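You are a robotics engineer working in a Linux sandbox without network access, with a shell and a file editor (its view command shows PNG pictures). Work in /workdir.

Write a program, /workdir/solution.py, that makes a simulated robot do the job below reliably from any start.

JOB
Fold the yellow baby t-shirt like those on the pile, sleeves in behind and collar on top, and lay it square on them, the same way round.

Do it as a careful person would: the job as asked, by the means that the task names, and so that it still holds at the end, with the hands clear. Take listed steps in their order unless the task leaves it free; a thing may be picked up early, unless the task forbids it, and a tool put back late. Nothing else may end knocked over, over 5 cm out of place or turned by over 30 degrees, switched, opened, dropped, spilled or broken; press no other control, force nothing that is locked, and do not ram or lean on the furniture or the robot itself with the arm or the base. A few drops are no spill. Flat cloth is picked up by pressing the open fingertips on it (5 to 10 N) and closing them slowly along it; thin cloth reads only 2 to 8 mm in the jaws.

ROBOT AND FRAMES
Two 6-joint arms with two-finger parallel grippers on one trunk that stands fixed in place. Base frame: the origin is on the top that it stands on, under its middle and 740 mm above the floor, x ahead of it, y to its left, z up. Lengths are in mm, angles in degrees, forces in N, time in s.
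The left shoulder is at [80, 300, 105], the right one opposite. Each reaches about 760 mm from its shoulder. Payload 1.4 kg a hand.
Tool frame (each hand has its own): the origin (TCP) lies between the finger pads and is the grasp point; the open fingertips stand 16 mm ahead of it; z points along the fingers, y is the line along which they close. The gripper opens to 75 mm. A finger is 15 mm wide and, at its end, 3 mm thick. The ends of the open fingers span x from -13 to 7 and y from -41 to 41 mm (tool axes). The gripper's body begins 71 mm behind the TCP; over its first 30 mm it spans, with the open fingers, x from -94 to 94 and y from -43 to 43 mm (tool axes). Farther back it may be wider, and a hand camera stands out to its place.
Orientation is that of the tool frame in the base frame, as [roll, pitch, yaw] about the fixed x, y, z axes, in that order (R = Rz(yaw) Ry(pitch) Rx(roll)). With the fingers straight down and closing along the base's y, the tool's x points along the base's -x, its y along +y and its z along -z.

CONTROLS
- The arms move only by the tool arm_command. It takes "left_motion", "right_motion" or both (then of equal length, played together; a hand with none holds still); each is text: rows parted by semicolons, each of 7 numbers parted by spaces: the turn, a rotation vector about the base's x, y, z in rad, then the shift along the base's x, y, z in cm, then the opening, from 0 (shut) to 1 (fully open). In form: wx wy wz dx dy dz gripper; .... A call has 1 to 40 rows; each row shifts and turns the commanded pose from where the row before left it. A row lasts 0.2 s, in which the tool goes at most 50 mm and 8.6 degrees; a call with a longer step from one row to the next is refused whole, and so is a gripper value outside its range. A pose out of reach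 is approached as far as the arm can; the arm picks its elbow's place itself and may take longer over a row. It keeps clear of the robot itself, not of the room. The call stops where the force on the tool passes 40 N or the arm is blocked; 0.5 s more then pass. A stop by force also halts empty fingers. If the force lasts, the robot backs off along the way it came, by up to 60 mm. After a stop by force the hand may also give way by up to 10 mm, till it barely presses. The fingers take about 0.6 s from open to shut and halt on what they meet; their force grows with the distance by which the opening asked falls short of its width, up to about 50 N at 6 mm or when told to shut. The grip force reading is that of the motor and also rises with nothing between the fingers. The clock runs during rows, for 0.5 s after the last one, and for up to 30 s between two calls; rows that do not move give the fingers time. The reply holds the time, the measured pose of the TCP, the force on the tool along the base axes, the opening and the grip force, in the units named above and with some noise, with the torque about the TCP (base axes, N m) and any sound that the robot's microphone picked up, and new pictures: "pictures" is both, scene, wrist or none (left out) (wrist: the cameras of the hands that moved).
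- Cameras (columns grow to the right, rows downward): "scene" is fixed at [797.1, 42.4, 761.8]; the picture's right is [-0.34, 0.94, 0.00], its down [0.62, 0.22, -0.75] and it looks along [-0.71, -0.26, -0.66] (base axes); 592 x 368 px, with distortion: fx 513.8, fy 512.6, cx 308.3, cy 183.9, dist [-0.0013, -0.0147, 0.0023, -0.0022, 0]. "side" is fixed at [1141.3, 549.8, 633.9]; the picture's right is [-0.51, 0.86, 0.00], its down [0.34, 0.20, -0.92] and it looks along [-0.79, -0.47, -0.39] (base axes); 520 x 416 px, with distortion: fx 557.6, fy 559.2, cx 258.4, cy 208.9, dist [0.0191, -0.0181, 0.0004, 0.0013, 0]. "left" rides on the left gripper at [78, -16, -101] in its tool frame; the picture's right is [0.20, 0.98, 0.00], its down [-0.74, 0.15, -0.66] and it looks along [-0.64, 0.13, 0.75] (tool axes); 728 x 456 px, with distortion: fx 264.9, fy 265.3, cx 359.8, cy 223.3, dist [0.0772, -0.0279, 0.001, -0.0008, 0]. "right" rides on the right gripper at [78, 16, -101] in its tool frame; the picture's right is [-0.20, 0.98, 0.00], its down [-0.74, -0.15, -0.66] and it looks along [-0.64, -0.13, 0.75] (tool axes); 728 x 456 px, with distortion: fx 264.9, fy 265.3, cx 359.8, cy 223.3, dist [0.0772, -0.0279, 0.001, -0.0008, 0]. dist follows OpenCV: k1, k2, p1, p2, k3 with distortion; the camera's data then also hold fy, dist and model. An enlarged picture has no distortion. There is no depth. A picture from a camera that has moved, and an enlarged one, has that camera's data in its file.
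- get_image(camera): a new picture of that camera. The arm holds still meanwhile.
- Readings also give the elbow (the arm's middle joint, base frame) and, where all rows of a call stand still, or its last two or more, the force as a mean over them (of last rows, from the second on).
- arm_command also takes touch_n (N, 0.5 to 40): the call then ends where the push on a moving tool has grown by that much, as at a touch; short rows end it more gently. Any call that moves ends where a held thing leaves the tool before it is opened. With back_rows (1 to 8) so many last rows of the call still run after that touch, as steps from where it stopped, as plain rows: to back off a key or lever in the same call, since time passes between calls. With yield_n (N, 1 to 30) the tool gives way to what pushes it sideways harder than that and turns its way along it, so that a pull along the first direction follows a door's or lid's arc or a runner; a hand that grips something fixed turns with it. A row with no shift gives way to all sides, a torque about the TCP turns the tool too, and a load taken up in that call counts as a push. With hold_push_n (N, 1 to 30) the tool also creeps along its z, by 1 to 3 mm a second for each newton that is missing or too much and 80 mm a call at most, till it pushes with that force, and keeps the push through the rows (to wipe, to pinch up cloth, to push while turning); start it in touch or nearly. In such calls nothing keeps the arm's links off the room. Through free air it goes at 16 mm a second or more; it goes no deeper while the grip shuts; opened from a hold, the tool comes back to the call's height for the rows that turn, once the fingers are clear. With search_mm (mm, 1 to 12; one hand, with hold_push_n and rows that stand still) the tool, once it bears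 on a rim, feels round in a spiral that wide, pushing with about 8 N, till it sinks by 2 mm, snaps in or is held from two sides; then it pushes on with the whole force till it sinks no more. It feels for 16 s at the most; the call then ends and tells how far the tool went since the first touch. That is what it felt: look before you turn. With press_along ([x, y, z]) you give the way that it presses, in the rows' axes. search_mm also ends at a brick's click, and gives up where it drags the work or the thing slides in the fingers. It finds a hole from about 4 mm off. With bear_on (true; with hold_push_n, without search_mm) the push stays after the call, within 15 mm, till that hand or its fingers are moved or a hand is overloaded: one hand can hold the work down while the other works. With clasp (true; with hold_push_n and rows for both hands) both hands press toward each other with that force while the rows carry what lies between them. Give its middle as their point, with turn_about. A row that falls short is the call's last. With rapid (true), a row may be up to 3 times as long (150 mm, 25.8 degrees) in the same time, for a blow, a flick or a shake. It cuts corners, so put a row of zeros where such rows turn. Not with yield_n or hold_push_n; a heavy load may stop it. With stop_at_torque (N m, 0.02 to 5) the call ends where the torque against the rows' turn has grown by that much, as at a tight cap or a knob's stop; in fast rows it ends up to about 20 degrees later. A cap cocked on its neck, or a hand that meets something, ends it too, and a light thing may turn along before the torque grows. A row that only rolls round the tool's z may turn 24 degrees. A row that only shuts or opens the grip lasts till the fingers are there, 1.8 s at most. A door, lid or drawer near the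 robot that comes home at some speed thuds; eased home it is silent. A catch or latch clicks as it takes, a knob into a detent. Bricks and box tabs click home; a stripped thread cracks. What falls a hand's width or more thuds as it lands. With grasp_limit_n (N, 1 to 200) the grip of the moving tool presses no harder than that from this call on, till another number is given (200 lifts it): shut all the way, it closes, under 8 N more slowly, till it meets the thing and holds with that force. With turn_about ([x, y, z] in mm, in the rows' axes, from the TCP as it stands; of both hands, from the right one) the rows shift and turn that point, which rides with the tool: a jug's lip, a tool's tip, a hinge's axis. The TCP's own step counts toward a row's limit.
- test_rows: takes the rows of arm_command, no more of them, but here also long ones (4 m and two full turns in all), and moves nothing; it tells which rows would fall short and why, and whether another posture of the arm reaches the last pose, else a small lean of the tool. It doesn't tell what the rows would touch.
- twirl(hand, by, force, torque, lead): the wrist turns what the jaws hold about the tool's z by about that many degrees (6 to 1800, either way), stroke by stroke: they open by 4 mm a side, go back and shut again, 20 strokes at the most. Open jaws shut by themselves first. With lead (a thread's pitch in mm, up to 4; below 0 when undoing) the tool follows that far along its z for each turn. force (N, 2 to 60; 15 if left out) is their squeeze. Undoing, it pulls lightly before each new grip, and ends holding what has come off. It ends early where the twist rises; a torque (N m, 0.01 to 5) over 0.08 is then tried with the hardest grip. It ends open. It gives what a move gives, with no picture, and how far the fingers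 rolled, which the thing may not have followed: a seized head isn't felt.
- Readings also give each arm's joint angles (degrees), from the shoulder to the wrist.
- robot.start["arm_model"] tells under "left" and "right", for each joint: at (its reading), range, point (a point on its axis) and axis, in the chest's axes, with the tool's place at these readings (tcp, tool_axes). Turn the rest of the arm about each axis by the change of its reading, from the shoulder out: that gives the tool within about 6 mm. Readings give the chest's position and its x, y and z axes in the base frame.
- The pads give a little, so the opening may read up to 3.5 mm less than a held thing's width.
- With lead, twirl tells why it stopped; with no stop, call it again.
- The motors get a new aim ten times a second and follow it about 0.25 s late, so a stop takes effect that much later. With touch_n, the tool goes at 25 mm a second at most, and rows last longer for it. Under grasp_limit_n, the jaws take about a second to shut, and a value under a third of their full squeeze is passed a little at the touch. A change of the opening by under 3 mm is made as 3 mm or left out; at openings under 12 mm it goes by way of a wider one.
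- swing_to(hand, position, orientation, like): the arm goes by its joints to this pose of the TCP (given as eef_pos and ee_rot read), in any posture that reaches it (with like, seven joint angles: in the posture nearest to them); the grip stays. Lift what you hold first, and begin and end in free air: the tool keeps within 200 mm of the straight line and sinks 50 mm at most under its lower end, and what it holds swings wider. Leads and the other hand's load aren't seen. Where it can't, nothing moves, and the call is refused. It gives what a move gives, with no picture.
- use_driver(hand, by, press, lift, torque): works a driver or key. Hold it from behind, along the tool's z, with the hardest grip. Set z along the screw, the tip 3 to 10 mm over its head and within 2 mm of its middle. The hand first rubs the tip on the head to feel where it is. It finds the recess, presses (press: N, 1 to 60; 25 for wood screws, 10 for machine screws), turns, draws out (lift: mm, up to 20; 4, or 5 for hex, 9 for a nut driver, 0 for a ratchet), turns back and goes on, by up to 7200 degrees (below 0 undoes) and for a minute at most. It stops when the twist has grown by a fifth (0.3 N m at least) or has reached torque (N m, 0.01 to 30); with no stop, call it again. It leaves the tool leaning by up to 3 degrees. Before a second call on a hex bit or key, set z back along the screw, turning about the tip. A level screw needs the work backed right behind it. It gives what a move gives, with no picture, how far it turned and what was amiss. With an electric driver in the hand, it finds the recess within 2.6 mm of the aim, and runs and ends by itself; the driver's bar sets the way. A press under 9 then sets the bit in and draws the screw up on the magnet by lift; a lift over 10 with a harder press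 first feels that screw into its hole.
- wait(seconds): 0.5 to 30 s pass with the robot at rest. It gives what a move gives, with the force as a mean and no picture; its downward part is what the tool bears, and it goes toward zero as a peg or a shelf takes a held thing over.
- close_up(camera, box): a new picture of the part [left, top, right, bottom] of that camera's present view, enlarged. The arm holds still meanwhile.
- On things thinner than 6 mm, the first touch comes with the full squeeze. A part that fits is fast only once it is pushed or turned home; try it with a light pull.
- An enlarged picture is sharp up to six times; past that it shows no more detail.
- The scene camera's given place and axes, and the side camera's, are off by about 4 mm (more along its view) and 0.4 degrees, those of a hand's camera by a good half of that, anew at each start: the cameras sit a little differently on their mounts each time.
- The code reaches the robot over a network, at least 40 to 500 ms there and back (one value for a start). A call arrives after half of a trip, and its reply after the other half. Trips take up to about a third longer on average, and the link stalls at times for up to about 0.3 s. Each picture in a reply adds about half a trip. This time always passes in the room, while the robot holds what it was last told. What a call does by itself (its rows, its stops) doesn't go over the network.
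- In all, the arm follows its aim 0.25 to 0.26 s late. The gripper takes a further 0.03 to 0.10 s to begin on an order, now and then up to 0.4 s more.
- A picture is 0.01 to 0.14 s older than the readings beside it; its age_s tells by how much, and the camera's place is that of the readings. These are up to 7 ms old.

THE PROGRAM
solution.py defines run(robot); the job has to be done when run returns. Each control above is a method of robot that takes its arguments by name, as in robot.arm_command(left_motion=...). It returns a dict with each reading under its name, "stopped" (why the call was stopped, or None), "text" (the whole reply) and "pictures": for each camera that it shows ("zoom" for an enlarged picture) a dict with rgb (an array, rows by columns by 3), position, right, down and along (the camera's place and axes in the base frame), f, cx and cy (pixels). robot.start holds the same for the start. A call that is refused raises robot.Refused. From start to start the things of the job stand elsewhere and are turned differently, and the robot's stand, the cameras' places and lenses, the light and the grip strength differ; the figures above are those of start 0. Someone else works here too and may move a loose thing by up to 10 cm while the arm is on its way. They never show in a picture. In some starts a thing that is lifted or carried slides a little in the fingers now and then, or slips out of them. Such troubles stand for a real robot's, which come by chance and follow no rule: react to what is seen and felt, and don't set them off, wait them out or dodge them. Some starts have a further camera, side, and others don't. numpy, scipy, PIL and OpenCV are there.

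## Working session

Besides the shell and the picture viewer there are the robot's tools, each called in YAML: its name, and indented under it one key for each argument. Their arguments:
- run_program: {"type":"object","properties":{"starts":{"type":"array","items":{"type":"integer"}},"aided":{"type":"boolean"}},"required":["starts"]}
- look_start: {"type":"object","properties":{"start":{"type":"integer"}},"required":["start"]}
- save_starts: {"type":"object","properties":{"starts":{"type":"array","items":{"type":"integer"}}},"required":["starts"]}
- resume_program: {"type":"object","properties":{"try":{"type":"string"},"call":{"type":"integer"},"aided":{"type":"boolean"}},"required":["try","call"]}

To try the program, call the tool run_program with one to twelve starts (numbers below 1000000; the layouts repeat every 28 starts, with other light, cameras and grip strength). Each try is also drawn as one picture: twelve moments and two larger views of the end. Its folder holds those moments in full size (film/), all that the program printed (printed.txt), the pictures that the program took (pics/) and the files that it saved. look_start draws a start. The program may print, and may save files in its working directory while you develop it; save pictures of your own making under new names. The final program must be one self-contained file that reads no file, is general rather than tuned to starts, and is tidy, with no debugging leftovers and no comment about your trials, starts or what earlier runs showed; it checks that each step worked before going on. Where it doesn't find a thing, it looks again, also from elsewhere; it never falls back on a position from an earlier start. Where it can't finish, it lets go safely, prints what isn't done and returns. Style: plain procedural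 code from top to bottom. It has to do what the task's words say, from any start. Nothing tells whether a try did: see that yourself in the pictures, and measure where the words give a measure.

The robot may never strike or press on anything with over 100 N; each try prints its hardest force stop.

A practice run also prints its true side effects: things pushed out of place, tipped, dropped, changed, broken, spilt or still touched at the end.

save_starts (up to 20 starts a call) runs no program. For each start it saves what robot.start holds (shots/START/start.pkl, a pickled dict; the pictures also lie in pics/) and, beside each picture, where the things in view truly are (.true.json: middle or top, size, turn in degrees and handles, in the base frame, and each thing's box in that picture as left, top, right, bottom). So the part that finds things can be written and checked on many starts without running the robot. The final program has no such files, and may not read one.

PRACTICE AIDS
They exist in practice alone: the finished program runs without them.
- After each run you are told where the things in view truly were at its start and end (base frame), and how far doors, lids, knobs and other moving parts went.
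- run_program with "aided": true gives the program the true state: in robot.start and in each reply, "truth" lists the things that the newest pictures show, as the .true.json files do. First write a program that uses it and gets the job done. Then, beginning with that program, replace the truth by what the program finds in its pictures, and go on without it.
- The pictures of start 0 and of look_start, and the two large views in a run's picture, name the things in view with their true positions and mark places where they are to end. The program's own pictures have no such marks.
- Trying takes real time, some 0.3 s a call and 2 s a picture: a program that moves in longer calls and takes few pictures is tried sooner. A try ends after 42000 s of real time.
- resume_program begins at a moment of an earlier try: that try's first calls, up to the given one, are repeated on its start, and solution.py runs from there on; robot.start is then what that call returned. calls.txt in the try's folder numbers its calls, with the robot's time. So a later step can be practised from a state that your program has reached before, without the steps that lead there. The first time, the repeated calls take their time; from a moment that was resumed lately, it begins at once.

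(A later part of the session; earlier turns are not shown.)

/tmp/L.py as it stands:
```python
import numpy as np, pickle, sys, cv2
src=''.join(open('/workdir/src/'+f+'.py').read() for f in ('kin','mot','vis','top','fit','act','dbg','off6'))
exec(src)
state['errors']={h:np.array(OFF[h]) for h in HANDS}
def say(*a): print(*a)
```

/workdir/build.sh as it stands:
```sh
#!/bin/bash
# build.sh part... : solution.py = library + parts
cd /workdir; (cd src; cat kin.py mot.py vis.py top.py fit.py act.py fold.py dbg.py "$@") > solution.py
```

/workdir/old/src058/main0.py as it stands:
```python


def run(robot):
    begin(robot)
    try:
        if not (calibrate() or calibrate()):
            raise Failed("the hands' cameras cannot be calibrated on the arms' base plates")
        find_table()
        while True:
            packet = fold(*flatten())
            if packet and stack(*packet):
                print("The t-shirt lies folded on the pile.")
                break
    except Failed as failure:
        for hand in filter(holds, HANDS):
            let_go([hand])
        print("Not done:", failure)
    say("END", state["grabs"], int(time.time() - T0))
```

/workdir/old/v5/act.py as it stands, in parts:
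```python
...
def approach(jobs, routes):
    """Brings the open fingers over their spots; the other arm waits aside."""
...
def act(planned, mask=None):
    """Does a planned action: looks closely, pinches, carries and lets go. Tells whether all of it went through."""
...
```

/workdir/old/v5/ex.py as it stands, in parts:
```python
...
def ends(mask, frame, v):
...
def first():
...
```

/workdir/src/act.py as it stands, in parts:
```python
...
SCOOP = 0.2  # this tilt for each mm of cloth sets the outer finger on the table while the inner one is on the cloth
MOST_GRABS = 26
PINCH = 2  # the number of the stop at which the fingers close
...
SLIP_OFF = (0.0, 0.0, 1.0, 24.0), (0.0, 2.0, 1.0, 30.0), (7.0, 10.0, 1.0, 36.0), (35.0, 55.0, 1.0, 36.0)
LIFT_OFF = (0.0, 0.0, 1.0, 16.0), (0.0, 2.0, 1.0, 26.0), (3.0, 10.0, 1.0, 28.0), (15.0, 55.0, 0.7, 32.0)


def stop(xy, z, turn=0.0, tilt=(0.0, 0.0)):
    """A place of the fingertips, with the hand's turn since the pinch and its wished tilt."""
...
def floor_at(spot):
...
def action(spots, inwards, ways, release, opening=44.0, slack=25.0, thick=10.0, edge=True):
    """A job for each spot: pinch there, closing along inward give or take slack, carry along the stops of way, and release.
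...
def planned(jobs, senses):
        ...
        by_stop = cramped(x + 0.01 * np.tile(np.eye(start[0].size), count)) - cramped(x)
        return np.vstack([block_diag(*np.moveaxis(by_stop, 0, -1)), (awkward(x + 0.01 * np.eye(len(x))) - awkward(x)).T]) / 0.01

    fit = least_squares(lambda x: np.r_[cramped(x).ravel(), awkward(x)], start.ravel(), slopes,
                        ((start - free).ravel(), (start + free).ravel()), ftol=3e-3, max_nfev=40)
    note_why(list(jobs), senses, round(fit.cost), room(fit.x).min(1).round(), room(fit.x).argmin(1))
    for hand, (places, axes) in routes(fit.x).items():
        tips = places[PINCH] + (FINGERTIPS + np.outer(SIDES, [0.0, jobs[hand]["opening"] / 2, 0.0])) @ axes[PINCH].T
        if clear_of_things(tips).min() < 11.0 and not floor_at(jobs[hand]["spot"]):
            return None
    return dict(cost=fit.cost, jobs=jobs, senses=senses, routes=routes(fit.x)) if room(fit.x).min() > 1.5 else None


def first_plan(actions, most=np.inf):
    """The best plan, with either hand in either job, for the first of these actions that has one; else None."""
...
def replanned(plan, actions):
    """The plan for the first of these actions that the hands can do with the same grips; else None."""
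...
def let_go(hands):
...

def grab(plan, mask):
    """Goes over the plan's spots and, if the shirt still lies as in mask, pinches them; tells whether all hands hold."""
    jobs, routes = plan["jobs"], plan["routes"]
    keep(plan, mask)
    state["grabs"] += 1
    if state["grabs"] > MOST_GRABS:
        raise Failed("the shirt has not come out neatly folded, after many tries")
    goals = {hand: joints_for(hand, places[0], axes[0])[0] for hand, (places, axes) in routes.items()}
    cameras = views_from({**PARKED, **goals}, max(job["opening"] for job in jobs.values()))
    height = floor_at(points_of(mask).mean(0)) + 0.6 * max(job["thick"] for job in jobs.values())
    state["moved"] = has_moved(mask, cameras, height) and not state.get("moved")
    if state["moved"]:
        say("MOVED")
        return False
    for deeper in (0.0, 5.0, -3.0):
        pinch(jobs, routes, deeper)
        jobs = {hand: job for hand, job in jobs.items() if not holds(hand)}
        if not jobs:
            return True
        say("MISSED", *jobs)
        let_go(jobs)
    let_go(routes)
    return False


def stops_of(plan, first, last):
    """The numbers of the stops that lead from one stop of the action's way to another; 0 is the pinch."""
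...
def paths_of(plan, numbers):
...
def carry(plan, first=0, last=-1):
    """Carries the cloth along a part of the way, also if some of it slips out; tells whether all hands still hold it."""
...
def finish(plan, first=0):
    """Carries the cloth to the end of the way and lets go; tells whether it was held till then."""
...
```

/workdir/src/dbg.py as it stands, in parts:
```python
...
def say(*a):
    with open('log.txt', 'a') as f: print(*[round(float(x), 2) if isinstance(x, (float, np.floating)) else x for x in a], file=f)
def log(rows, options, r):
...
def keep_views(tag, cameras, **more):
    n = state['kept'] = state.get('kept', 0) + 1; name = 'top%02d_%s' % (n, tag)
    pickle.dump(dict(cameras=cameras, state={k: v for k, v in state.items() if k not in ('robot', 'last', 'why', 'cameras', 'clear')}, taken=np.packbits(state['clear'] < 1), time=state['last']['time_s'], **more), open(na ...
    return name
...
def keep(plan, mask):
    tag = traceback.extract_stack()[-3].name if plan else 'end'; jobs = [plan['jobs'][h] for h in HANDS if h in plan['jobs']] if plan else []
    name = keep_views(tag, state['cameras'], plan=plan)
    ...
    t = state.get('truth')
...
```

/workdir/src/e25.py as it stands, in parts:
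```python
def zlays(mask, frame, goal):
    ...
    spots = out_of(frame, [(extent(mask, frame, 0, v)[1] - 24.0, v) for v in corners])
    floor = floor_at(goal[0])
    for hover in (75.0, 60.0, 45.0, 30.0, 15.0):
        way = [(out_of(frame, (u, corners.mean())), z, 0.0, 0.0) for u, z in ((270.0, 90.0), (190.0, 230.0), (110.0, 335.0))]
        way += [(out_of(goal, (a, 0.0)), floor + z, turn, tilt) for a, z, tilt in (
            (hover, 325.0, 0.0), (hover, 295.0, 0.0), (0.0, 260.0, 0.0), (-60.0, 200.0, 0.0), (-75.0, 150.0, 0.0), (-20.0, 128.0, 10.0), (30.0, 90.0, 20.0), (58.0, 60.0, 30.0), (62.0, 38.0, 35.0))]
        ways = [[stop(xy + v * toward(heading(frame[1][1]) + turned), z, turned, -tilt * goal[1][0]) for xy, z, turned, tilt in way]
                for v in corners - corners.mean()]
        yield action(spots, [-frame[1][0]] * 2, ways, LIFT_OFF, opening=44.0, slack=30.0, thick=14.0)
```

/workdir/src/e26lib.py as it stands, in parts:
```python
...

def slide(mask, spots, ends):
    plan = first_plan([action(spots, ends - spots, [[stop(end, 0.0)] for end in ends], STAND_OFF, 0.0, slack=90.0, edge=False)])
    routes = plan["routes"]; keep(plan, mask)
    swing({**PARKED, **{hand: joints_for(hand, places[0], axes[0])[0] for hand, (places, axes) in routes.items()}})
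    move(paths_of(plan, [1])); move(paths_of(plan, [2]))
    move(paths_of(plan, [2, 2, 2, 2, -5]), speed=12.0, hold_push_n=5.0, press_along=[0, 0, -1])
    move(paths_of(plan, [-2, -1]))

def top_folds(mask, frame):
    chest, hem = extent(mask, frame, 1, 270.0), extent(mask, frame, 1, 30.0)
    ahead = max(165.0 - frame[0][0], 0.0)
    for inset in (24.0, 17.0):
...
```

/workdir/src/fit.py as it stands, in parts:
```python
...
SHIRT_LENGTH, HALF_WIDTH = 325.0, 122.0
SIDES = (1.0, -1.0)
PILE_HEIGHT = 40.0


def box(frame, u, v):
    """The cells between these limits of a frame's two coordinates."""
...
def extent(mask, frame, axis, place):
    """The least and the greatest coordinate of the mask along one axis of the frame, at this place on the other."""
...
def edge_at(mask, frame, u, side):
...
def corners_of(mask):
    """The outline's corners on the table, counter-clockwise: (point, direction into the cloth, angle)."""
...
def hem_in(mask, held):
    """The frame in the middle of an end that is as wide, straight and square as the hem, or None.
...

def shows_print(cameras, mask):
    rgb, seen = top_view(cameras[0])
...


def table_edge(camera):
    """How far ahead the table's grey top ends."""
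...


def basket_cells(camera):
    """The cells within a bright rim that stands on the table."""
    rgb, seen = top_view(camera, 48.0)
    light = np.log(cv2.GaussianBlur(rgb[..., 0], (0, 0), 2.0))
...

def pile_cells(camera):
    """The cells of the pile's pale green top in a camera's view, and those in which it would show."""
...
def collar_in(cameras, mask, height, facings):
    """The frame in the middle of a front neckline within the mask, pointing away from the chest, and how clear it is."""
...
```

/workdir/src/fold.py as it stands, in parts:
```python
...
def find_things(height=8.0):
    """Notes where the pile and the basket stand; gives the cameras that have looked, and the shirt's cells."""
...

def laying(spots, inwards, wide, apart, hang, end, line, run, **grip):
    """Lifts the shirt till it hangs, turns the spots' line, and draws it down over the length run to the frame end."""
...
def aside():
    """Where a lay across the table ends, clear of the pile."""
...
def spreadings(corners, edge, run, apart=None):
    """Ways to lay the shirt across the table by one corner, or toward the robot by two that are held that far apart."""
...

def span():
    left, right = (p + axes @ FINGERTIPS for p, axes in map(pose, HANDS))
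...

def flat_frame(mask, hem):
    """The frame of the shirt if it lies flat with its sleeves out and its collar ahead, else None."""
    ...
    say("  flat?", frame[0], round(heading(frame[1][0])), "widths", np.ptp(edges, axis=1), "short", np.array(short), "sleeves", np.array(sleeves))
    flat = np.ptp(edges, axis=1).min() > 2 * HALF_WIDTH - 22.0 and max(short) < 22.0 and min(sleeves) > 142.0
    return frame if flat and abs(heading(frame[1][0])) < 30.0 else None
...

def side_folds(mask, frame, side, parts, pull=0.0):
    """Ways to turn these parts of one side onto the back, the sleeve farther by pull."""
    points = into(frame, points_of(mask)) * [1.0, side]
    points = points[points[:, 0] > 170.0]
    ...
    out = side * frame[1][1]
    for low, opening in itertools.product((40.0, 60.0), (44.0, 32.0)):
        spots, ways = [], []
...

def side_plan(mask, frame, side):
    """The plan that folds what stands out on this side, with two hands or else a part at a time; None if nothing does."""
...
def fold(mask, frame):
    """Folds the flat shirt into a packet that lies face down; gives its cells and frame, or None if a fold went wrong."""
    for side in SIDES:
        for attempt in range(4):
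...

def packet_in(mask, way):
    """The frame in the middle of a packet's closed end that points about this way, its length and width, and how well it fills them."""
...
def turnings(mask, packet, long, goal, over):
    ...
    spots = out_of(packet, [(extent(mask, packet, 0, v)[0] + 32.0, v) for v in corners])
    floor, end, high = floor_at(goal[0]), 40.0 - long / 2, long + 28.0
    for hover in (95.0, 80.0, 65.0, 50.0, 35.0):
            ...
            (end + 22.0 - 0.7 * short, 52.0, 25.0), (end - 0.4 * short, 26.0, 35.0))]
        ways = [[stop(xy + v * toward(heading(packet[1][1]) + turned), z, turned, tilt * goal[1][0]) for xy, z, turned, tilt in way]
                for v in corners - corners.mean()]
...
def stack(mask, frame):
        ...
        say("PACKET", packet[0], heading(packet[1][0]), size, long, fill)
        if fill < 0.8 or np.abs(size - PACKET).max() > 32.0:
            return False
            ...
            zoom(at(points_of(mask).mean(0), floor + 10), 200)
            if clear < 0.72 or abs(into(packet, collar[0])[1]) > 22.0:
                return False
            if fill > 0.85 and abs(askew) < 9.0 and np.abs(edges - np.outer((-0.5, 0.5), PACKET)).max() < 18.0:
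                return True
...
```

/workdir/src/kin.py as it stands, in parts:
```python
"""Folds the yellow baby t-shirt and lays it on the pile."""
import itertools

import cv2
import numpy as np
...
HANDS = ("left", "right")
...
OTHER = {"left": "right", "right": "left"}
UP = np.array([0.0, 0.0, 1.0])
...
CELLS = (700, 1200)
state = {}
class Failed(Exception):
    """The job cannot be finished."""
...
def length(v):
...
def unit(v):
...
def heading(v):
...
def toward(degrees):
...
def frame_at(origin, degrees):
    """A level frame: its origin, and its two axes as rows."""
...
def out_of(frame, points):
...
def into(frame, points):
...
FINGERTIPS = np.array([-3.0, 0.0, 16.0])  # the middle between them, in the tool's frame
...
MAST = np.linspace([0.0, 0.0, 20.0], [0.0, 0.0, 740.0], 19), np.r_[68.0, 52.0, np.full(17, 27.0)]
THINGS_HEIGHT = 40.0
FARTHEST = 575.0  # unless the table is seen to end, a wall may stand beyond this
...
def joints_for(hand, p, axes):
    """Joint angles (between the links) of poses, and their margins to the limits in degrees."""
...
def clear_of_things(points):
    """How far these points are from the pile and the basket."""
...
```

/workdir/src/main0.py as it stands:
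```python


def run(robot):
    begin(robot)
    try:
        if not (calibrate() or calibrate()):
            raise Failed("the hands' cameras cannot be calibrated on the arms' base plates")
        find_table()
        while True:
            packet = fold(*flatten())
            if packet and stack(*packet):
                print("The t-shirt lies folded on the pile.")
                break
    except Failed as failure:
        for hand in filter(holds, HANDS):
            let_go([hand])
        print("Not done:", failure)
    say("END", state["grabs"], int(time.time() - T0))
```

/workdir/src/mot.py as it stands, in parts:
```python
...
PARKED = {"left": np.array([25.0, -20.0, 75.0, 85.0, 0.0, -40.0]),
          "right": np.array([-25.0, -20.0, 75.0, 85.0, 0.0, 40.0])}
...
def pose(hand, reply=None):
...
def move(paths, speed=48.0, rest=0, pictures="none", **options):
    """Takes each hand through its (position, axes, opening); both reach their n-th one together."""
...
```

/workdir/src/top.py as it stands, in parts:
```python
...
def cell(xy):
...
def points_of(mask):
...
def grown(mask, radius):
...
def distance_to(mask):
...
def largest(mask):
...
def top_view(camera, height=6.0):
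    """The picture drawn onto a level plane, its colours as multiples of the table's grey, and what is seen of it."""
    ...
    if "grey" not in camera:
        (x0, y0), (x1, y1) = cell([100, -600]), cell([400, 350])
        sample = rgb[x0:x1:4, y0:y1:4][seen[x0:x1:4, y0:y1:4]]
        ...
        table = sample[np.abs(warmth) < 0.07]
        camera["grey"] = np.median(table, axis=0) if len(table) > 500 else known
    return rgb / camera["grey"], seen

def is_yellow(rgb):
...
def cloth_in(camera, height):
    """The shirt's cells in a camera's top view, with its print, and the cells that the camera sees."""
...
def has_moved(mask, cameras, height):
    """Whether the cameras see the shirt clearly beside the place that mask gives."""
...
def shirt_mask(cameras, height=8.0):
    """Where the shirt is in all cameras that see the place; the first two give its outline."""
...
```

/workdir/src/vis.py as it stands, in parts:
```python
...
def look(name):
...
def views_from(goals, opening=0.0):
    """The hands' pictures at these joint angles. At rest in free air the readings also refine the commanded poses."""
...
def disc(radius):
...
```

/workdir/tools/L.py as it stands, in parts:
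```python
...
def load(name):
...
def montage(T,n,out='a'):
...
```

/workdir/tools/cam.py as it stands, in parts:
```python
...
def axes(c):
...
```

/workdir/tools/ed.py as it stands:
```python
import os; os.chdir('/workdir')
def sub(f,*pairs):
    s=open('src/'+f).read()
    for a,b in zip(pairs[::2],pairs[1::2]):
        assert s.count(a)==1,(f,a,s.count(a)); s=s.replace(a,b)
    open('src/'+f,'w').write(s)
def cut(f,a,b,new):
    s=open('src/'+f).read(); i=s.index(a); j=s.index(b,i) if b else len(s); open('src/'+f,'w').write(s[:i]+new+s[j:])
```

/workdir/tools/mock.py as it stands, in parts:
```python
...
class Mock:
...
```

View /workdir/view/a.png

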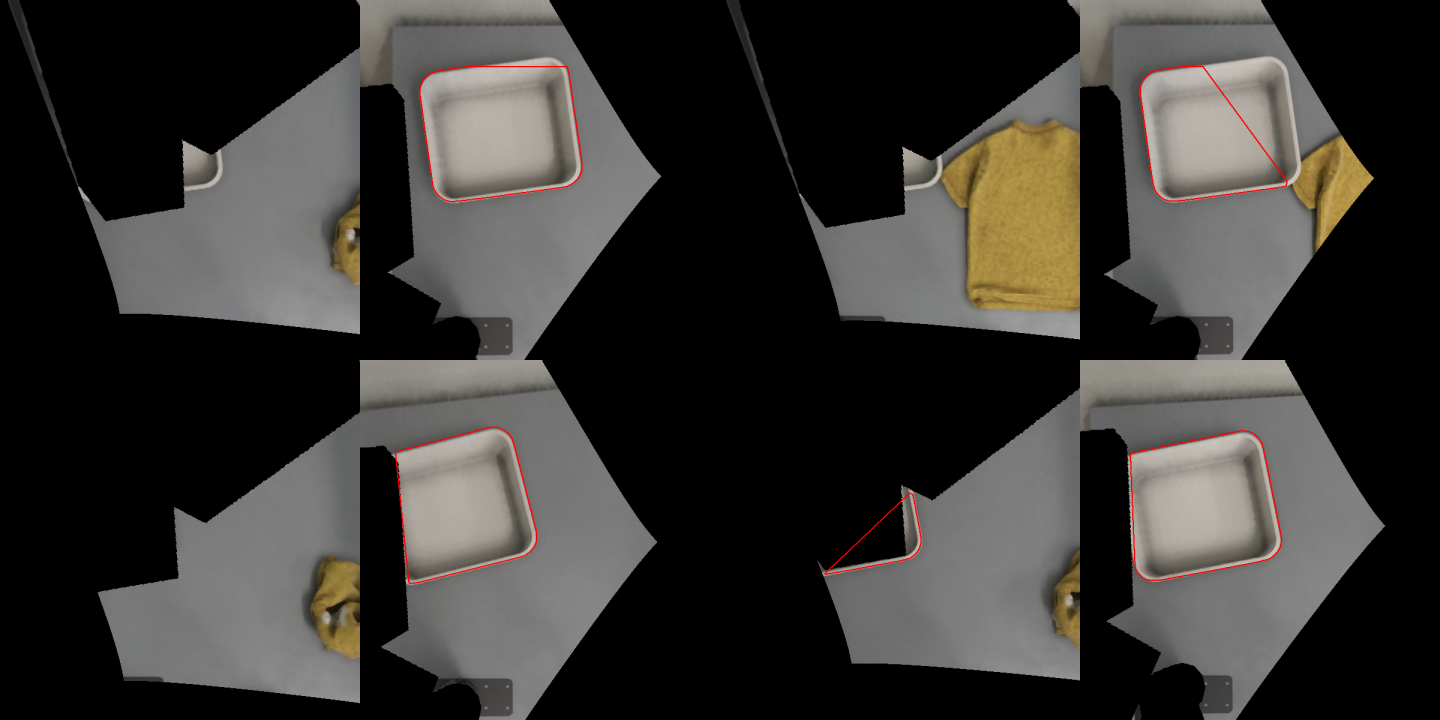

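```bash
cd /workdir; cat > /tmp/e.py <<'E'
exec(open('/workdir/tools/ed.py').read())
sub('kin.py','THINGS_HEIGHT = 40.0','THINGS_HEIGHT = 48.0')
cut('fit.py','def shows_print','def table_edge','''def is_face_up(cameras, mask, hem):
    """Whether the body shows its print or, with the shoulders turned over onto it, these show no front neckline."""
    if extent(mask, hem, 0, 0.0)[1] < SHIRT_LENGTH - 60.0:
        return collar_in(cameras[:2], mask, 15.0, heading(-hem[1][0]) + np.array([-20.0, 0.0, 20.0]))[1] < CLEAR_COLLAR
    rgb, seen = top_view(cameras[0])
    return (grown(mask, -3) & seen & ~is_yellow(rgb) & (rgb[..., 1] > 0.9)).sum() > 600


''')
sub('fit.py','PILE_HEIGHT = 40.0\n','PILE_HEIGHT = 40.0\nCLEAR_COLLAR = 0.72\n')
cut('fit.py','    rgb, seen = top_view(camera, 48.0)','def pile_cells','''    rgb, seen = top_view(camera, 54.0)
    light = np.log(cv2.GaussianBlur(rgb[..., 0], (0, 0), 2.0))
    rim = (cv2.morphologyEx(light, cv2.MORPH_GRADIENT, disc(4)) > 0.18) & (light > 0.15)
    rim &= grown(seen, -6) & (distance_to(cloth_in(camera, 54.0)[0]) > 10.0)
    rim[cell([state["edge"] - 45.0, 0.0])[0]:] = False
    found = np.zeros(CELLS, bool)
    labels, count = ndimage.label(distance_to(rim) < 24.0)
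    for label in range(1, count + 1):
        hull = cv2.convexHull(cv2.findNonZero((rim & (labels == label)).astype(np.uint8)))
        if cv2.contourArea(hull) > 6000:
            inside = cv2.fillConvexPoly(np.zeros(CELLS, np.uint8), hull, 1) > 0
            found |= inside & (1.015 < np.median(rgb[inside, 0] / rgb[inside, 1]) < 1.15)
    return found


''')
sub('act.py','clear_of_things(tips).min() < 11.0','clear_of_things(tips).min() < 15.0',
'''(15.0, 55.0, 0.7, 32.0)
''','''(15.0, 55.0, 0.7, 32.0)
STAND_OFF = (0.0, 0.0, 1.0, 0.0), (0.0, 5.0, 1.0, 0.0), (0.0, 20.0, 1.0, 0.0), (0.0, 75.0, 1.0, 0.0)
''')
cut('act.py','def grab(','    for deeper in','''def approach(plan, mask):
    """Goes over the plan's spots; tells whether the shirt still lies as in mask."""
    jobs = plan["jobs"].values()
    keep(plan, mask)
    state["grabs"] += 1
    if state["grabs"] > MOST_GRABS:
        raise Failed("the shirt has not come out neatly folded, after many tries")
    goals = {hand: joints_for(hand, places[0], axes[0])[0] for hand, (places, axes) in plan["routes"].items()}
    cameras = views_from({**PARKED, **goals}, max(job["opening"] for job in jobs))
    height = floor_at(points_of(mask).mean(0)) + 0.6 * max(job["thick"] for job in jobs)
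    state["moved"] = has_moved(mask, cameras, height) and not state.get("moved")
    say("MOVED" * int(state["moved"]))
    return not state["moved"]


def grab(plan, mask):
    """Pinches the plan's spots; tells whether all hands hold."""
    jobs, routes = plan["jobs"], plan["routes"]
    if not approach(plan, mask):
        return False
''')
open('src/act.py','a').write('''

def slide(mask, spots, ends):
    """Presses the shut fingers on two spots of the shirt and slides it over the table till they are at ends."""
    plan = first_plan([action(spots, ends - spots, [[stop(end, 0.0)] for end in ends], STAND_OFF, 0.0, slack=90.0, edge=False)])
    if plan and approach(plan, mask):
        move(paths_of(plan, [PINCH - 1]))
        move(paths_of(plan, [PINCH]))
        move(paths_of(plan, [PINCH] * 4 + [-4]), speed=14.0, hold_push_n=5.0, press_along=[0, 0, -1])
        move({hand: [(pose(hand)[0] + rise * UP, pose(hand)[1], 0.0) for rise in (20.0, 75.0)] for hand in HANDS})
''')
cut('fold.py','def span()','def flat_frame','''def lay(plan, mask, layings):
    """Lays the shirt by the plan. Two hands first draw it taut and go on by the layings for that span, which is returned."""
    span, pair = 0.0, len(plan["jobs"]) == 2
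    if not grab(plan, mask):
        return span
    if pair and carry(plan, 0, 3):
        move(paths_of(plan, stops_of(plan, 3, 4)), speed=8.0, touch_n=6.0)
        left, right = (p + axes @ FINGERTIPS for p, axes in map(pose, HANDS))
        span = length(left - right)
        say("  span", round(span))
        plan = replanned(plan, layings(0.96 * span))
    if plan:
        finish(plan, 4 * pair)
        state["held"] = [job["end"] for job in plan["jobs"].values()]
    else:
        let_go(HANDS)
    return span


def spread(mask):
    """Opens the shirt out: by two corners if they lie far apart, else by the one that hung lowest the last time."""
    middle = points_of(mask)[distance_to(~mask)[mask].argmax()]
    held = state["held"] or [middle]
    corners = corners_of(mask & box(frame_at((0, 0), 0), (0, state["edge"]), (-900, 900)))
    corners = [corner for corner in corners if state["clear"][cell(corner[0])] > 15.0 and not floor_at(middle)]

    def farthest_from(places):
        return sorted(corners, key=lambda corner: 0.8 * max(corner[2], 70.0) - length(corner[0] - places).min())

    least = 240.0 if mask.sum() > 50000 else state["least"]
    pairs = [(first, second) for first in farthest_from(held)[:2] for second in farthest_from([first[0]])
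             if length(first[0] - held).min() > 70.0 and length(first[0] - second[0]) > least]
    choices = list(itertools.product(pairs + list(zip(farthest_from(held))), (True, False)))
    choices.append(([(middle, toward(0.0), 180.0)], False))
    for (chosen, edge), run in itertools.product(choices, (430.0, 250.0)):
        plan = first_plan(spreadings(chosen, edge, run))
        if plan:
            break
    else:
        raise Failed("the shirt is out of reach")
    say("SPREAD", [(c[0].round(), round(c[2])) for c in chosen], round(length(chosen[0][0] - chosen[-1][0])), edge, run)
    state["least"] = min(state["least"] - 20.0, 335.0) if len(chosen) == 1 else np.inf
    state["held"] = [point for point, _, _ in chosen]
    if lay(plan, mask, partial(spreadings, chosen, edge, run)) > 320.0:
        state["least"] = 200.0


def folding_place(sleeve):
    """Where the hem is to lie for the shirt to be on the table, with this much room for its left sleeve, and near the robot's middle."""
    x = np.clip(state["edge"] - 315.0, 120.0, 170.0)
    outline = [(u, min(sleeve, HALF_WIDTH + 25.0)) for u in (0.0, 60.0, 120.0)] + [(u, sleeve) for u in (200.0, 250.0, 300.0)]
    free = [y for y in range(-135, -19, 5) if state["clear"][cell(np.add(outline, (x, y)))].min() > 15.0]
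    return frame_at((x, max(free, default=-135.0)), 0.0)


def hem_layings(spots, hem, end, runs, apart=None):
    """Ways to lay the shirt by the corners of its hem, held that far apart, to the frame end."""
    return (laying(spots, [hem[1][0]] * 2, apart or 220.0, apart or 204.0, 303.0, end, heading(end[1][1]), run, slack=45.0) for run in runs)


def lay_by_hem(mask, hem, face_up):
    """Lays the shirt face down at the folding place or, where that needs too great a turn, part of the way round.

    Tells whether it was laid at the folding place.
    """
    spots = []
    for side in SIDES[::-1] if face_up else SIDES:
        v = side * (edge_at(mask, hem, 24.0, side) - 24.0)
        spots.append(out_of(hem, (extent(mask, hem, 0, v)[0] + 22.0, v)))
    x, y = folding_place(SLEEVE_ROOM)[0]
    direct = partial(hem_layings, spots, hem, frame_at((max(x + 25.0, 158.0), min(y, -45.0)), 0.0), (368.0, 340.0))
    for layings in (direct, partial(hem_layings, spots, hem, aside(), (340.0, 290.0, 240.0, 190.0))):
        plan = first_plan(layings())
        if plan:
            say("HEM", hem[0], round(heading(hem[1][0])), "up" * int(face_up), "direct" if layings is direct else "turn", round(length(spots[0] - spots[1])))
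            lay(plan, mask, layings)
            return layings is direct
    spread(mask)
    return False


''')
cut('fold.py','    flat = np.ptp','def side_folds','''    flat = np.ptp(edges, axis=1).min() > 2 * HALF_WIDTH - 12.0 and max(short) < 22.0 and min(sleeves) > 144.0
    return frame if flat and abs(heading(frame[1][0])) < 30.0 else None


def flatten():
    """Works on the shirt till it lies flat and face down; gives its cells and its frame."""
    lays_left, state["held"] = 0, []
    while True:
        cameras, mask = find_things()
        hem = hem_in(mask, state["held"])
        face_up = hem and is_face_up(cameras, mask, hem)
        frame = hem and not face_up and flat_frame(mask, hem)
        if frame:
            return mask, frame
        if hem and lays_left > 0:
            lays_left -= 1 + 2 * lay_by_hem(mask, hem, face_up)
        else:
            spread(mask)
            lays_left = 7


# ---------------------------------------------------------------- folding and stacking

PACKET = np.array([184.0, 146.0])  # the length and width to which the shirt is folded
STACKED = np.array([171.0, 158.0])  # and those that it then takes, like the shirts of the pile
ROWS = {"body": np.array([20.0, 60.0, 100.0]), "sleeve": np.array([150.0, 195.0, 240.0, 280.0])}


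def edges_of(mask, frame, side, parts=ROWS):
    return np.array([edge_at(mask, frame, u, side) for part in parts for u in ROWS[part]])


def followed(before, frame, side):
    """The shirt's cells and frame after a step that has left its hem and this side's edge as they were."""
    after, rows = find_things(9.0)[1], np.linspace(30.0, 170.0, 6)
    now = frame[0] + points_of(after).mean(0) - points_of(before).mean(0), frame[1]
    for _ in range(3):
        ahead = extent(after, now, 0, 20.0 * side)[0] - extent(before, frame, 0, 20.0 * side)[0]
        slope, start = np.polyfit(rows, [side * (edge_at(after, now, u + ahead, side) - edge_at(before, frame, u, side)) for u in rows], 1)
        now = frame_at(out_of(now, (ahead, start)), heading(now[1][0]) + np.degrees(slope))
    say("  edges", now[0], round(heading(now[1][0]), 1), edges_of(after, now, 1.0), edges_of(after, now, -1.0))
    return after, now


def placed(mask, frame, sleeve):
    """Slides the shirt to its folding place unless it lies near enough; gives its cells and frame."""
    for attempt in range(2):
        place, spots = folding_place(sleeve), [(70.0, -65.0), (235.0, -30.0)]
        (x, y), turn = frame[0] - place[0], heading(frame[1][0])
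        if max(frame[0][0] - 125.0, x + 8.0) > 0.0 and x < 15.0 and min(-50.0 - place[0][1], -20.0) < y < 12.0 and abs(turn) < 7.0:
            break
        say("SLIDE", place[0])
        slide(mask, out_of(frame, spots), out_of(place, spots) - 6.0 * unit((x, y)))
        mask, frame = followed(mask, frame, -1.0)
    return mask, frame


''')
cut('fold.py','def side_plan','def packet_in','''def fold_side(mask, frame, side, parts):
    """Turns these parts of one side onto the back, drawing the sleeve on till the shoulder is seen to be narrow enough."""
    plan = first_plan(side_folds(mask, frame, side, parts), 90.0)
    if not plan:
        parts = parts[-1:]
        plan = first_plan(side_folds(mask, frame, side, parts))
    say("SIDE", side, plan and [(h, parts[j["number"]]) for h, j in plan["jobs"].items()])
    if not plan or not grab(plan, mask):
        return
    hand, pull = max(plan["jobs"], key=lambda hand: plan["jobs"][hand]["number"]), 0.0
    for attempt in range(3 if carry(plan, 0, 4) and "sleeve" in parts else 0):
        camera = look(hand)
        cloth = largest(cloth_in(camera, 22.0)[0])
        excess = np.mean([edge_at(cloth, frame, u, side) for u in (220.0, 245.0, 270.0)]) - PACKET[1] / 2 - 5.0 if cloth.any() else 0.0
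        keep_views("held", [camera, look(OTHER[hand])], frame=frame, side=side, before=np.packbits(mask), pull=pull)
        say("  held excess", excess, [round(edge_at(cloth, frame, u, side)) for u in (195.0, 220.0, 245.0, 270.0)], "pull", pull)
        if excess < 5.0 or attempt == 2:
            break
        pull += min(1.7 * excess, 30.0)
        plan = replanned(plan, side_folds(mask, frame, side, parts, pull)) or plan
        move(paths_of(plan, stops_of(plan, 3, 4)))
    finish(plan, 4)


def half_folds(mask, frame):
    """Ways to turn the hem of the narrowed shirt over onto its shoulders."""
    hem, chest = extent(mask, frame, 1, 28.0), extent(mask, frame, 1, 250.0)
    collar = np.clip(into(frame, points_of(mask))[:, 0].max(), SHIRT_LENGTH - 15.0, SHIRT_LENGTH + 3.0)
    for inset in (24.0, 17.0, 11.0):
        spots, ways = [], []
        for v in hem + [inset, -inset]:
            start = extent(mask, frame, 0, v)[0] + 24.0
            end = 2 * (collar - PACKET[0]) - 22.0 - start
            spots.append(out_of(frame, (start, v)))
            arch = [(0.02, 0.2, 0.0), (0.14, 0.4, 0.0), (0.5, 0.47, 5.0), (0.78, 0.39, 15.0), (0.94, 0.26, 25.0), (1.0, 0.14, 35.0)]
            ways.append([stop(out_of(frame, (start + share * (end - start), v + share * (chest - hem).mean())),
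                              rise * (end - start), 0.0, -tilt * frame[1][0]) for share, rise, tilt in arch])
        yield action(spots, [frame[1][0]] * 2, ways, LIFT_OFF, opening=48.0, slack=35.0, thick=18.0)


def fold(mask, frame):
    """Folds the flat shirt into a packet that lies face down; gives its cells and frame, or None if a fold went wrong."""
    for side, sleeve in zip(SIDES, (SLEEVE_ROOM, PACKET[1] / 2 + 10.0)):
        for attempt in range(3):
            parts = [part for part, most in (("body", 100.0), ("sleeve", 128.0)) if edges_of(mask, frame, side, [part]).max() > most]
            if not parts:
                break
            if len(parts) == 2:
                mask, frame = placed(mask, frame, sleeve)
            fold_side(mask, frame, side, parts)
            mask, frame = followed(mask, frame, -side)
        if np.abs(edges_of(mask, frame, side) - PACKET[1] / 2).max() > 22.0:
            return None
    for attempt in range(3):
        slope, start = np.polyfit(np.concatenate(list(ROWS.values())), (edges_of(mask, frame, 1.0) - edges_of(mask, frame, -1.0)) / 2, 1)
        frame = frame_at(out_of(frame, (0.0, start)), heading(frame[1][0]) + np.degrees(slope))
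        plan = first_plan(half_folds(mask, frame))
        say("HALF", into(frame, points_of(mask))[:, 0].max())
        if plan and grab(plan, mask):
            finish(plan)
            return find_things(18.0)[1], frame
        mask, frame = followed(mask, frame, 1.0)
    return None


''')
cut('fold.py','    floor, end, high = floor_at(goal[0])','        ways = [[stop(xy + v','''    floor = floor_at(goal[0])
    for hover in (110.0, 95.0, 80.0, 65.0, 50.0, 35.0):
        end = 28.0 + hover / 9.0 - long / 2
        way = [(out_of(packet, (u, corners.mean())), floor_at(spots[0]) + z, 0.0, 0.0) for u, z in ((35.0, 100.0), (70.0, long + 15.0))]
        way += [(out_of(goal, (a, 0.0)), floor + z, turn, tilt) for a, z, tilt in (
            (hover - 45.0, long - 5.0, 0.0), (hover - 8.0, 125.0, 10.0), (hover, 90.0, 15.0),
            (0.65 * hover + 0.35 * end, 88.0, 25.0), (0.25 * hover + 0.75 * end, 62.0, 30.0), (end, 24.0, 40.0))]
''')
sub('fold.py','clear < 0.72','clear < CLEAR_COLLAR','np.outer((-0.5, 0.5), PACKET)','np.outer((-0.5, 0.5), STACKED)','np.abs(size - PACKET).max() > 32.0','np.abs(size - (PACKET + STACKED) / 2).max() > 32.0',
'''def laying(''','''SLEEVE_ROOM = 195.0


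def laying(''')
sub('kin.py','import itertools\n','import itertools\nfrom functools import partial\n')
sub('dbg.py',"tag = traceback.extract_stack()[-3].name if plan else 'end'","tag = [f.name for f in traceback.extract_stack() if f.name not in ('keep', 'approach', 'grab', 'lay', '<listcomp>')][-1] if plan else 'end'",
"    with open('log.txt'","    if a == ('',): return\n    with open('log.txt'",
"    n = state['kept'] = state.get('kept', 0) + 1; name = 'top%02d_%s' % (n, tag)","    n = state['kept'] = state.get('kept', 0) + (tag != 'held'); name = 'top%02d_%s' % (n, tag) if tag != 'held' else 'held%02d_%02d' % (n, more['pull'])")
E
python3 /tmp/e.py; cat > /tmp/t.py <<'E'
exec(open('/workdir/tools/L.py').read())
for n in '0/top06u 0/top11u 1/top03d 2/top03d 2/top16u 2/top24u 3/top03d 3/top14d 3/top22d 4/top03d 4/top11u 4/top25u 7/top03u 7/top14d 7/top25d 11/top04d 11/top12d 11/top20u 12/top03d 12/top13u 14/top04u 14/top10d 14/top19u 18/top19u 19/top04d 19/top16d 21/top05u 21/top10u'.split():
    D=load('053_start'+n[:-1]); c=D['cameras']; m=shirt_mask(c); hem=hem_in(m,state['held'])
    print(n,round(extent(m,hem,0,0.)[1]),round(float(collar_in(c[:2], m, 15.0, heading(-hem[1][0]) + np.array([-20.0, 0.0, 20.0]))[1]),2),is_face_up(c,m,hem),[int(basket_cells(k).sum()) for k in c[2:4]],end='; ')
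for n in ('7/top05','7/top16'): D=load('053_start'+n); print([int(basket_cells(k).sum()) for k in D['cameras'][2:4]])
E
python3 /tmp/t.py
```

```text
0/top06u 224 0.48 True [0, 0]; 0/top11u 248 0.49 True [0, 0]; 1/top03d 199 0.9 False [20934, 0]; 2/top03d 218 0.98 False [6301, 0]; 2/top16u 252 0.53 True [0, 0]; 2/top24u 233 0.58 True [0, 0]; 3/top03d 218 0.85 False [19979, 0]; 3/top14d 230 0.94 False [20271, 0]; 3/top22d 215 0.9 False [17692, 0]; 4/top03d 224 0.92 False [8125, 0]; 4/top11u 229 0.51 True [9872, 0]; 4/top25u 233 0.55 True [7861, 0]; 7/top03u 215 0.6 True [0, 52912]; 7/top14d 230 0.89 False [0, 35055]; 7/top25d 241 0.4 True [0, 0]; 11/top04d 220 0.99 False [18438, 0]; 11/top12d 192 0.87 False [18691, 0]; 11/top20u 274 0.64 True [15518, 0]; 12/top03d 240 0.79 False [0, 0]; 12/top13u 231 0.6 True [0, 0]; 14/top04u 226 0.56 True [0, 47364]; 14/top10d 229 1.08 False [0, 47293]; 14/top19u 247 0.63 True [0, 46247]; 18/top19u 228 0.49 True [0, 0]; 19/top04d 317 0.49 False [0, 52127]; 19/top16d 223 0.94 False [0, 0]; 21/top05u 225 0.53 True [15616, 0]; 21/top10u 231 0.52 True [10684, 0]; [0, 52266]
[0, 0]
```

```bash
cd /workdir; cat > /tmp/bk.py <<'E'
exec(open('/workdir/tools/L.py').read())
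T=[]
for r,i in (('1/top03',2),('4/top03',2),('7/top14',3),('7/top16',3),('19/top16',3),('7/top25',3)):
    D=load('053_start'+r); c=D['cameras'][i]
    rgb,seen=top_view(c,55.); im=np.clip(rgb*125*seen[...,None],0,255).astype(np.uint8); b=basket_cells(c); im[b&~grown(b,-2)]=(255,0,0)
    T.append(cv2.resize(im[::-1,::-1],None,fx=.4,fy=.4,interpolation=cv2.INTER_AREA)); print(c['grey'],state['grey'])
montage(T,3)
E
python3 /tmp/bk.py
```

```text
[141. 130. 117.] {'right': array([153., 141., 126.], dtype=float32), 'left': array([132., 123., 110.], dtype=float32)}
[148. 139. 131.] {'right': array([159., 150., 141.], dtype=float32), 'left': array([187., 174., 159.], dtype=float32)}
[136. 125. 113.] {'right': array([130., 123., 115.], dtype=float32), 'left': array([139., 128., 116.], dtype=float32)}
[148. 131. 113.] {'right': array([130., 123., 115.], dtype=float32), 'left': array([139., 128., 116.], dtype=float32)}
[164. 152. 138.] {'right': array([138., 133., 130.], dtype=float32), 'left': array([135., 128., 123.], dtype=float32)}
[165. 146. 126.] {'right': array([130., 123., 115.], dtype=float32), 'left': array([139., 128., 116.], dtype=float32)}
```

View /workdir/view/a.png

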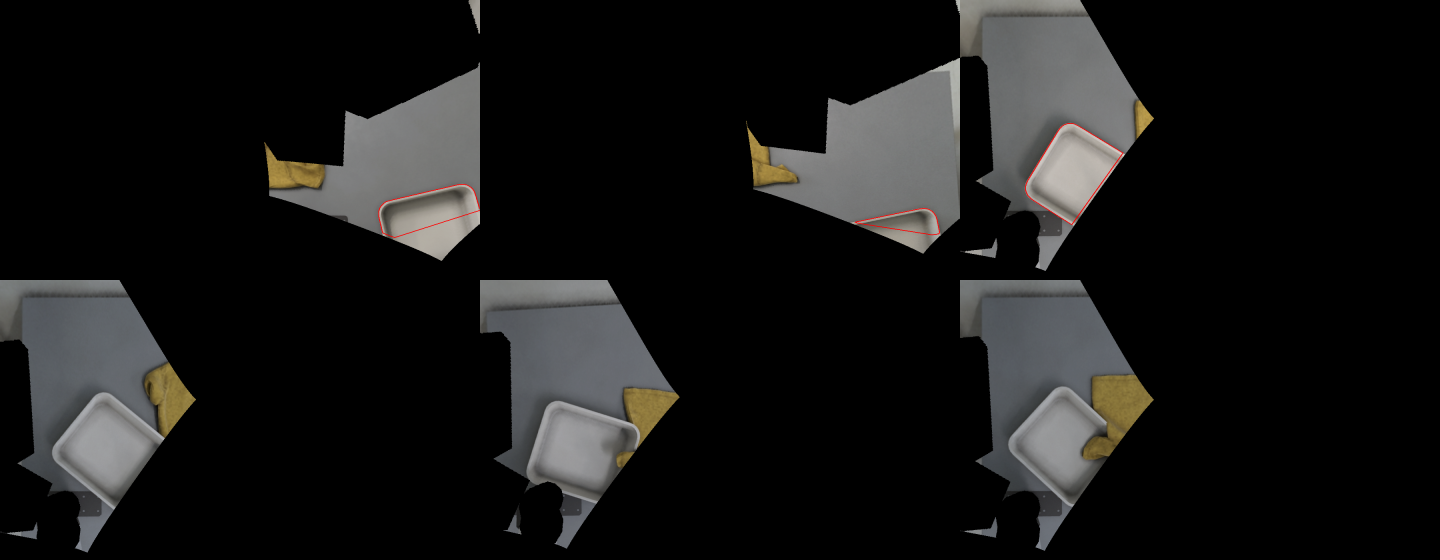

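```bash
cd /workdir; cat > /tmp/e.py <<'E'
exec(open('/workdir/tools/ed.py').read())
sub('top.py','''        camera["grey"] = np.median(table, axis=0) if len(table) > 500 else known
''','''        camera["grey"] = np.median(table[table[:, 0] < 1.3 * np.percentile(table[:, 0], 20)], axis=0) if len(table) > 500 else known
''')
sub('fold.py','for side, sleeve in zip(SIDES, (SLEEVE_ROOM, PACKET[1] / 2 + 10.0)):','for side in SIDES:',
'placed(mask, frame, sleeve)\n','placed(mask, frame, edges_of(mask, frame, 1.0).max() + 35.0 * (side > 0))\n',
'SLEEVE_ROOM = 195.0\n\n\n','','folding_place(SLEEVE_ROOM)','folding_place(200.0)')
sub('act.py','MOST_GRABS = 26','MOST_GRABS = 13')
E
python3 /tmp/e.py; python3 /tmp/bk.py; ./build.sh main0.py; PLACE=150,-80 SCENE=2 timeout 500 python3 tools/mock.py 0 2>&1 | tail; grep -v '^  t\|WHY\|gone\|pile' /tmp/mock/log.txt | cut -c1-170 | head -40
```

```text
[141. 130. 117.] {'right': array([153., 141., 126.], dtype=float32), 'left': array([132., 123., 110.], dtype=float32)}
[148. 139. 131.] {'right': array([159., 150., 141.], dtype=float32), 'left': array([187., 174., 159.], dtype=float32)}
[136. 125. 113.] {'right': array([130., 123., 115.], dtype=float32), 'left': array([139., 128., 116.], dtype=float32)}
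[148. 131. 113.] {'right': array([130., 123., 115.], dtype=float32), 'left': array([139., 128., 116.], dtype=float32)}
[164. 152. 138.] {'right': array([138., 133., 130.], dtype=float32), 'left': array([135., 128., 123.], dtype=float32)}
[165. 146. 126.] {'right': array([130., 123., 115.], dtype=float32), 'left': array([139., 128., 116.], dtype=float32)}
WARN call 16 ('left', 'joint') (2, array([ -50.,   66.,    0.,  105.,  -13., -110.]), -8, array([ 351., -168.,   99.]))
WARN call 17 ('left', 'joint') (5, array([ -17.,   25.,   28.,  101.,  -18., -108.]), -2, array([454.,  85., 303.]))
WARN call 23 ('left', 'joint') (2, array([ -50.,   66.,    0.,  105.,  -13., -110.]), -8, array([ 352., -168.,  100.]))
WARN call 24 ('left', 'joint') (5, array([ -17.,   25.,   28.,  102.,  -18., -108.]), -2, array([454.,  86., 303.]))
Not done: the shirt has not come out neatly folded, after many tries
mock 0 t 329 held 168 calls 110
EDGE [575.0, np.float64(413.0)]
SPREAD [(array([ 123., -181.]), 6)] 0 False 430.0
KEPT top01_spread t 11.5 area 48961 cost 23 [[[412, 15, 2], [168, 15, 2], [480, -185, 2], [100, -185, 2]], [469, -115, 2], 10]
  held True
  flat? [152. -80.] 0 widths [241. 243. 242. 242.] short [0. 0. 0. 0. 0.] sleeves [187. 188.]
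SLIDE [ 120. -135.]
KEPT top02_slide t 36.7 area 83647 cost 12 [[[150, 42, 2], [150, -202, 2], [400, 110, 2], [400, -270, 2]], [469, -115, 2], 10]
  edges [152. -80.] 0.0 [74. 74. 75. 74. 74. 75. 74.] [121. 120. 121. 121. 163. 185. 134.]
SLIDE [ 120. -135.]
KEPT top03_slide t 53.0 area 65340 cost 11 [[[150, -5, 2], [150, -202, 2], [400, -5, 2], [400, -270, 2]], [469, -115, 2], 10]
  edges [152. -31.] -0.4 [24. 23. 23. 24. 25. 24. 25.] [121. 121. 121. 121. 120. 121. 120.]
SIDE 1.0 [('right', 'body'), ('left', 'sleeve')]
KEPT top04_fold_side t 69.3 area 45788 cost 14 [[[150, -7, 2], [150, -153, 2], [400, -7, 2], [400, -153, 2]], [469, -115, 2], 10]
  held excess -33.54 [44, 44, 44, 45] pull 0.0
  held True
  edges [ 319. -109.] 58.4 [ 16.  41.  43. -37. -44. -44. -44.] [129. 139. 110.  82.  66.  66.  66.]
SPREAD [(array([320.,  -5.]), 95)] 0 True 430.0
KEPT top05_spread t 102.0 area 22757 cost 15 [[[317, -3, 2], [317, -157, 2], [400, -3, 2], [400, -157, 2]], [469, -115, 2], 10]
  held True
SPREAD [(array([ 412., -156.]), 91)] 0 True 430.0
KEPT top06_spread t 127.6 area 22790 cost 17 [[[317, -3, 2], [317, -157, 2], [400, -3, 2], [400, -157, 2]], [469, -115, 2], 10]
  held True
SPREAD [(array([ 412., -156.]), 92)] 0 True 430.0
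KEPT top07_spread t 152.4 area 22809 cost 18 [[[317, -3, 2], [317, -157, 2], [400, -3, 2], [400, -157, 2]], [469, -115, 2], 10]
  held True
SPREAD [(array([ 412., -156.]), 91)] 0 True 430.0
KEPT top08_spread t 177.2 area 22806 cost 18 [[[317, -3, 2], [317, -157, 2], [400, -3, 2], [400, -157, 2]], [469, -115, 2], 10]
  held True
SPREAD [(array([ 412., -156.]), 92)] 0 True 430.0
KEPT top09_spread t 202.0 area 22817 cost 18 [[[317, -3, 2], [317, -157, 2], [400, -3, 2], [400, -157, 2]], [469, -115, 2], 10]
  held True
SPREAD [(array([ 412., -156.]), 91)] 0 True 430.0
KEPT top10_spread t 226.8 area 22801 cost 19 [[[317, -3, 2], [317, -157, 2], [400, -3, 2], [400, -157, 2]], [469, -115, 2], 10]
  held True
SPREAD [(array([ 412., -156.]), 92)] 0 True 430.0
KEPT top11_spread t 251.6 area 22815 cost 18 [[[317, -3, 2], [317, -157, 2], [400, -3, 2], [400, -157, 2]], [469, -115, 2], 10]
  held True
SPREAD [(array([ 412., -156.]), 91)] 0 True 430.0
KEPT top12_spread t 276.4 area 22803 cost 19 [[[317, -3, 2], [317, -157, 2], [400, -3, 2], [400, -157, 2]], [469, -115, 2], 10]
  held True
```

```bash
cd /workdir; cat > /tmp/e.py <<'E'
exec(open('/workdir/tools/ed.py').read())
sub('top.py','cell([400, 350])','cell([400, 450])','np.percentile(table[:, 0], 20)','np.percentile(table[:, 0], 15)')
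sub('fold.py','''    choices = list(itertools.product(pairs + list(zip(farthest_from(held))), (True, False)))
    choices.append(([(middle, toward(0.0), 180.0)], False))
    for (chosen, edge), run in itertools.product(choices, (430.0, 250.0)):
''','''    choices = itertools.product((430.0, 250.0), pairs + list(zip(farthest_from(held))), (True, False))
    for run, chosen, edge in (*choices, (250.0, [(middle, toward(0.0), 180.0)], False)):
''')
E
python3 /tmp/e.py; python3 /tmp/bk.py | cut -c1-20; ./build.sh main0.py; for s in 4 5; do PLACE=125,-40 SCENE=$s timeout 500 python3 - <<'E' 2>&1 | tail -5
import sys,os; sys.argv=['x']; sys.path.insert(0,'/workdir/tools'); import mock as M, numpy as np
os.chdir('/tmp/mock'); os.system('rm -f /tmp/mock/*'); G={}; exec(open('/workdir/solution.py').read(),G); M.G=G
m=M.Mock(1); G['begin'](m); G['find_table'](); G['state'].update(edge=470.,farthest=725.); mask=G['find_things']()[1]
try: p=G['fold'](mask,G['frame_at']((125,-40),0)); print(p and G['stack'](*p))
except G['Failed'] as e: print(e)
E
grep -v '^  t\|WHY\|gone\|pile' /tmp/mock/log.txt | cut -c1-120 | head -12; done
```

```text
[141. 130. 117.] {'r
[148. 139. 131.] {'r
[136. 125. 113.] {'r
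[148. 131. 113.] {'r
[164. 152. 138.] {'r
[165. 146. 126.] {'r
  File "<string>", line 805, in first_plan
  File "<string>", line 1151, in side_folds
    return umr_maximum(a, axis, None, out, keepdims, initial, where)
ValueError: zero-size array to reduction operation maximum which has no identity
EDGE [575.0, 575.0]
SLIDE [155. -20.]
KEPT top01_slide t 11.5 area 65223 cost 4 [[[125, 35, 2], [125, -162, 2], [375, 35, 2], [375, -230, 2]], [477, -104, 2],
  edges [125.   9.] 0.1 [23. 23. 23. 23. 23. 23. 23.] [121. 122. 121. 121. 122. 122. 122.]
SLIDE [155. -20.]
KEPT top02_slide t 31.4 area 45555 cost 0 [[[125, 33, 2], [125, -113, 2], [375, 33, 2], [375, -113, 2]], [477, -104, 2],
  edges [292. -69.] 58.4 [ 13.  38.  43. -37. -45. -45. -45.] [127. 138. 113.  88.  70.  70.  70.]
False
EDGE [575.0, 575.0]
HALF 323.93
KEPT top01_fold t 11.5 area 45753 cost 25 [[[125, 33, 2], [125, -113, 2], [375, 33, 2], [375, -113, 2]], [477, -104, 2],
  held True
PACKET [293. -41.] -0.19 [151. 147.] 153.01 0.96
KEPT top02_stack t 33.7 area 21318 cost 80 [[[292, 37, 2], [292, -117, 2], [375, 37, 2], [375, -117, 2]], [477, -104, 2]
  held True
RESULT [-124.   19.  170.  295.] turn -7.15 [137. 116.] 0.97 collar [ 49. -29.] 0.03
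KEPT top03_end t 58.0 area 15424 cost None [[[292, 37, 2], [292, -117, 2], [375, 37, 2], [375, -117, 2]], [477, -104, 2]
```

```bash
cd /workdir; cat > /tmp/e.py <<'E'
exec(open('/workdir/tools/ed.py').read())
cut('fold.py','    points = into(frame, points_of(mask)) * [1.0, side]','    for low, opening in','''    rows, out = np.arange(172.0, 300.0, 8.0), side * frame[1][1]
    edges = np.array([edge_at(mask, frame, u, side) for u in rows])
    cuff = min(np.average(rows, weights=np.maximum(edges - edges.max() + 30.0, 0.0)) + 14.0, 256.0)
''')
E
python3 /tmp/e.py; sed -i "s/c=D\['cameras'\]\[i\]/c=D['cameras'][i]; c.pop('grey')/" /tmp/bk.py; python3 /tmp/bk.py | cut -c1-20; ./build.sh main0.py;  PLACE=150,-80 SCENE=3 timeout 500 python3 tools/mock.py 1 2>&1 | tail -3; grep SIDE /tmp/mock/log.txt
```

```text
[140. 130. 116.] {'r
[148. 140. 131.] {'r
[112. 104.  94.] {'r
[96. 89. 80.] {'righ
[111. 107. 101.] {'r
[98. 91. 83.] {'righ
WARN call 16 ('left', 'joint') (3, array([-31.,  41.,  14.,  94., -10., -12.]), -2, array([456.,  15., 226.]))
Not done: the shirt has not come out neatly folded, after many tries
mock 1 t 341 held 174 calls 110
SIDE 1.0 [('right', 'body'), ('left', 'sleeve')]
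```

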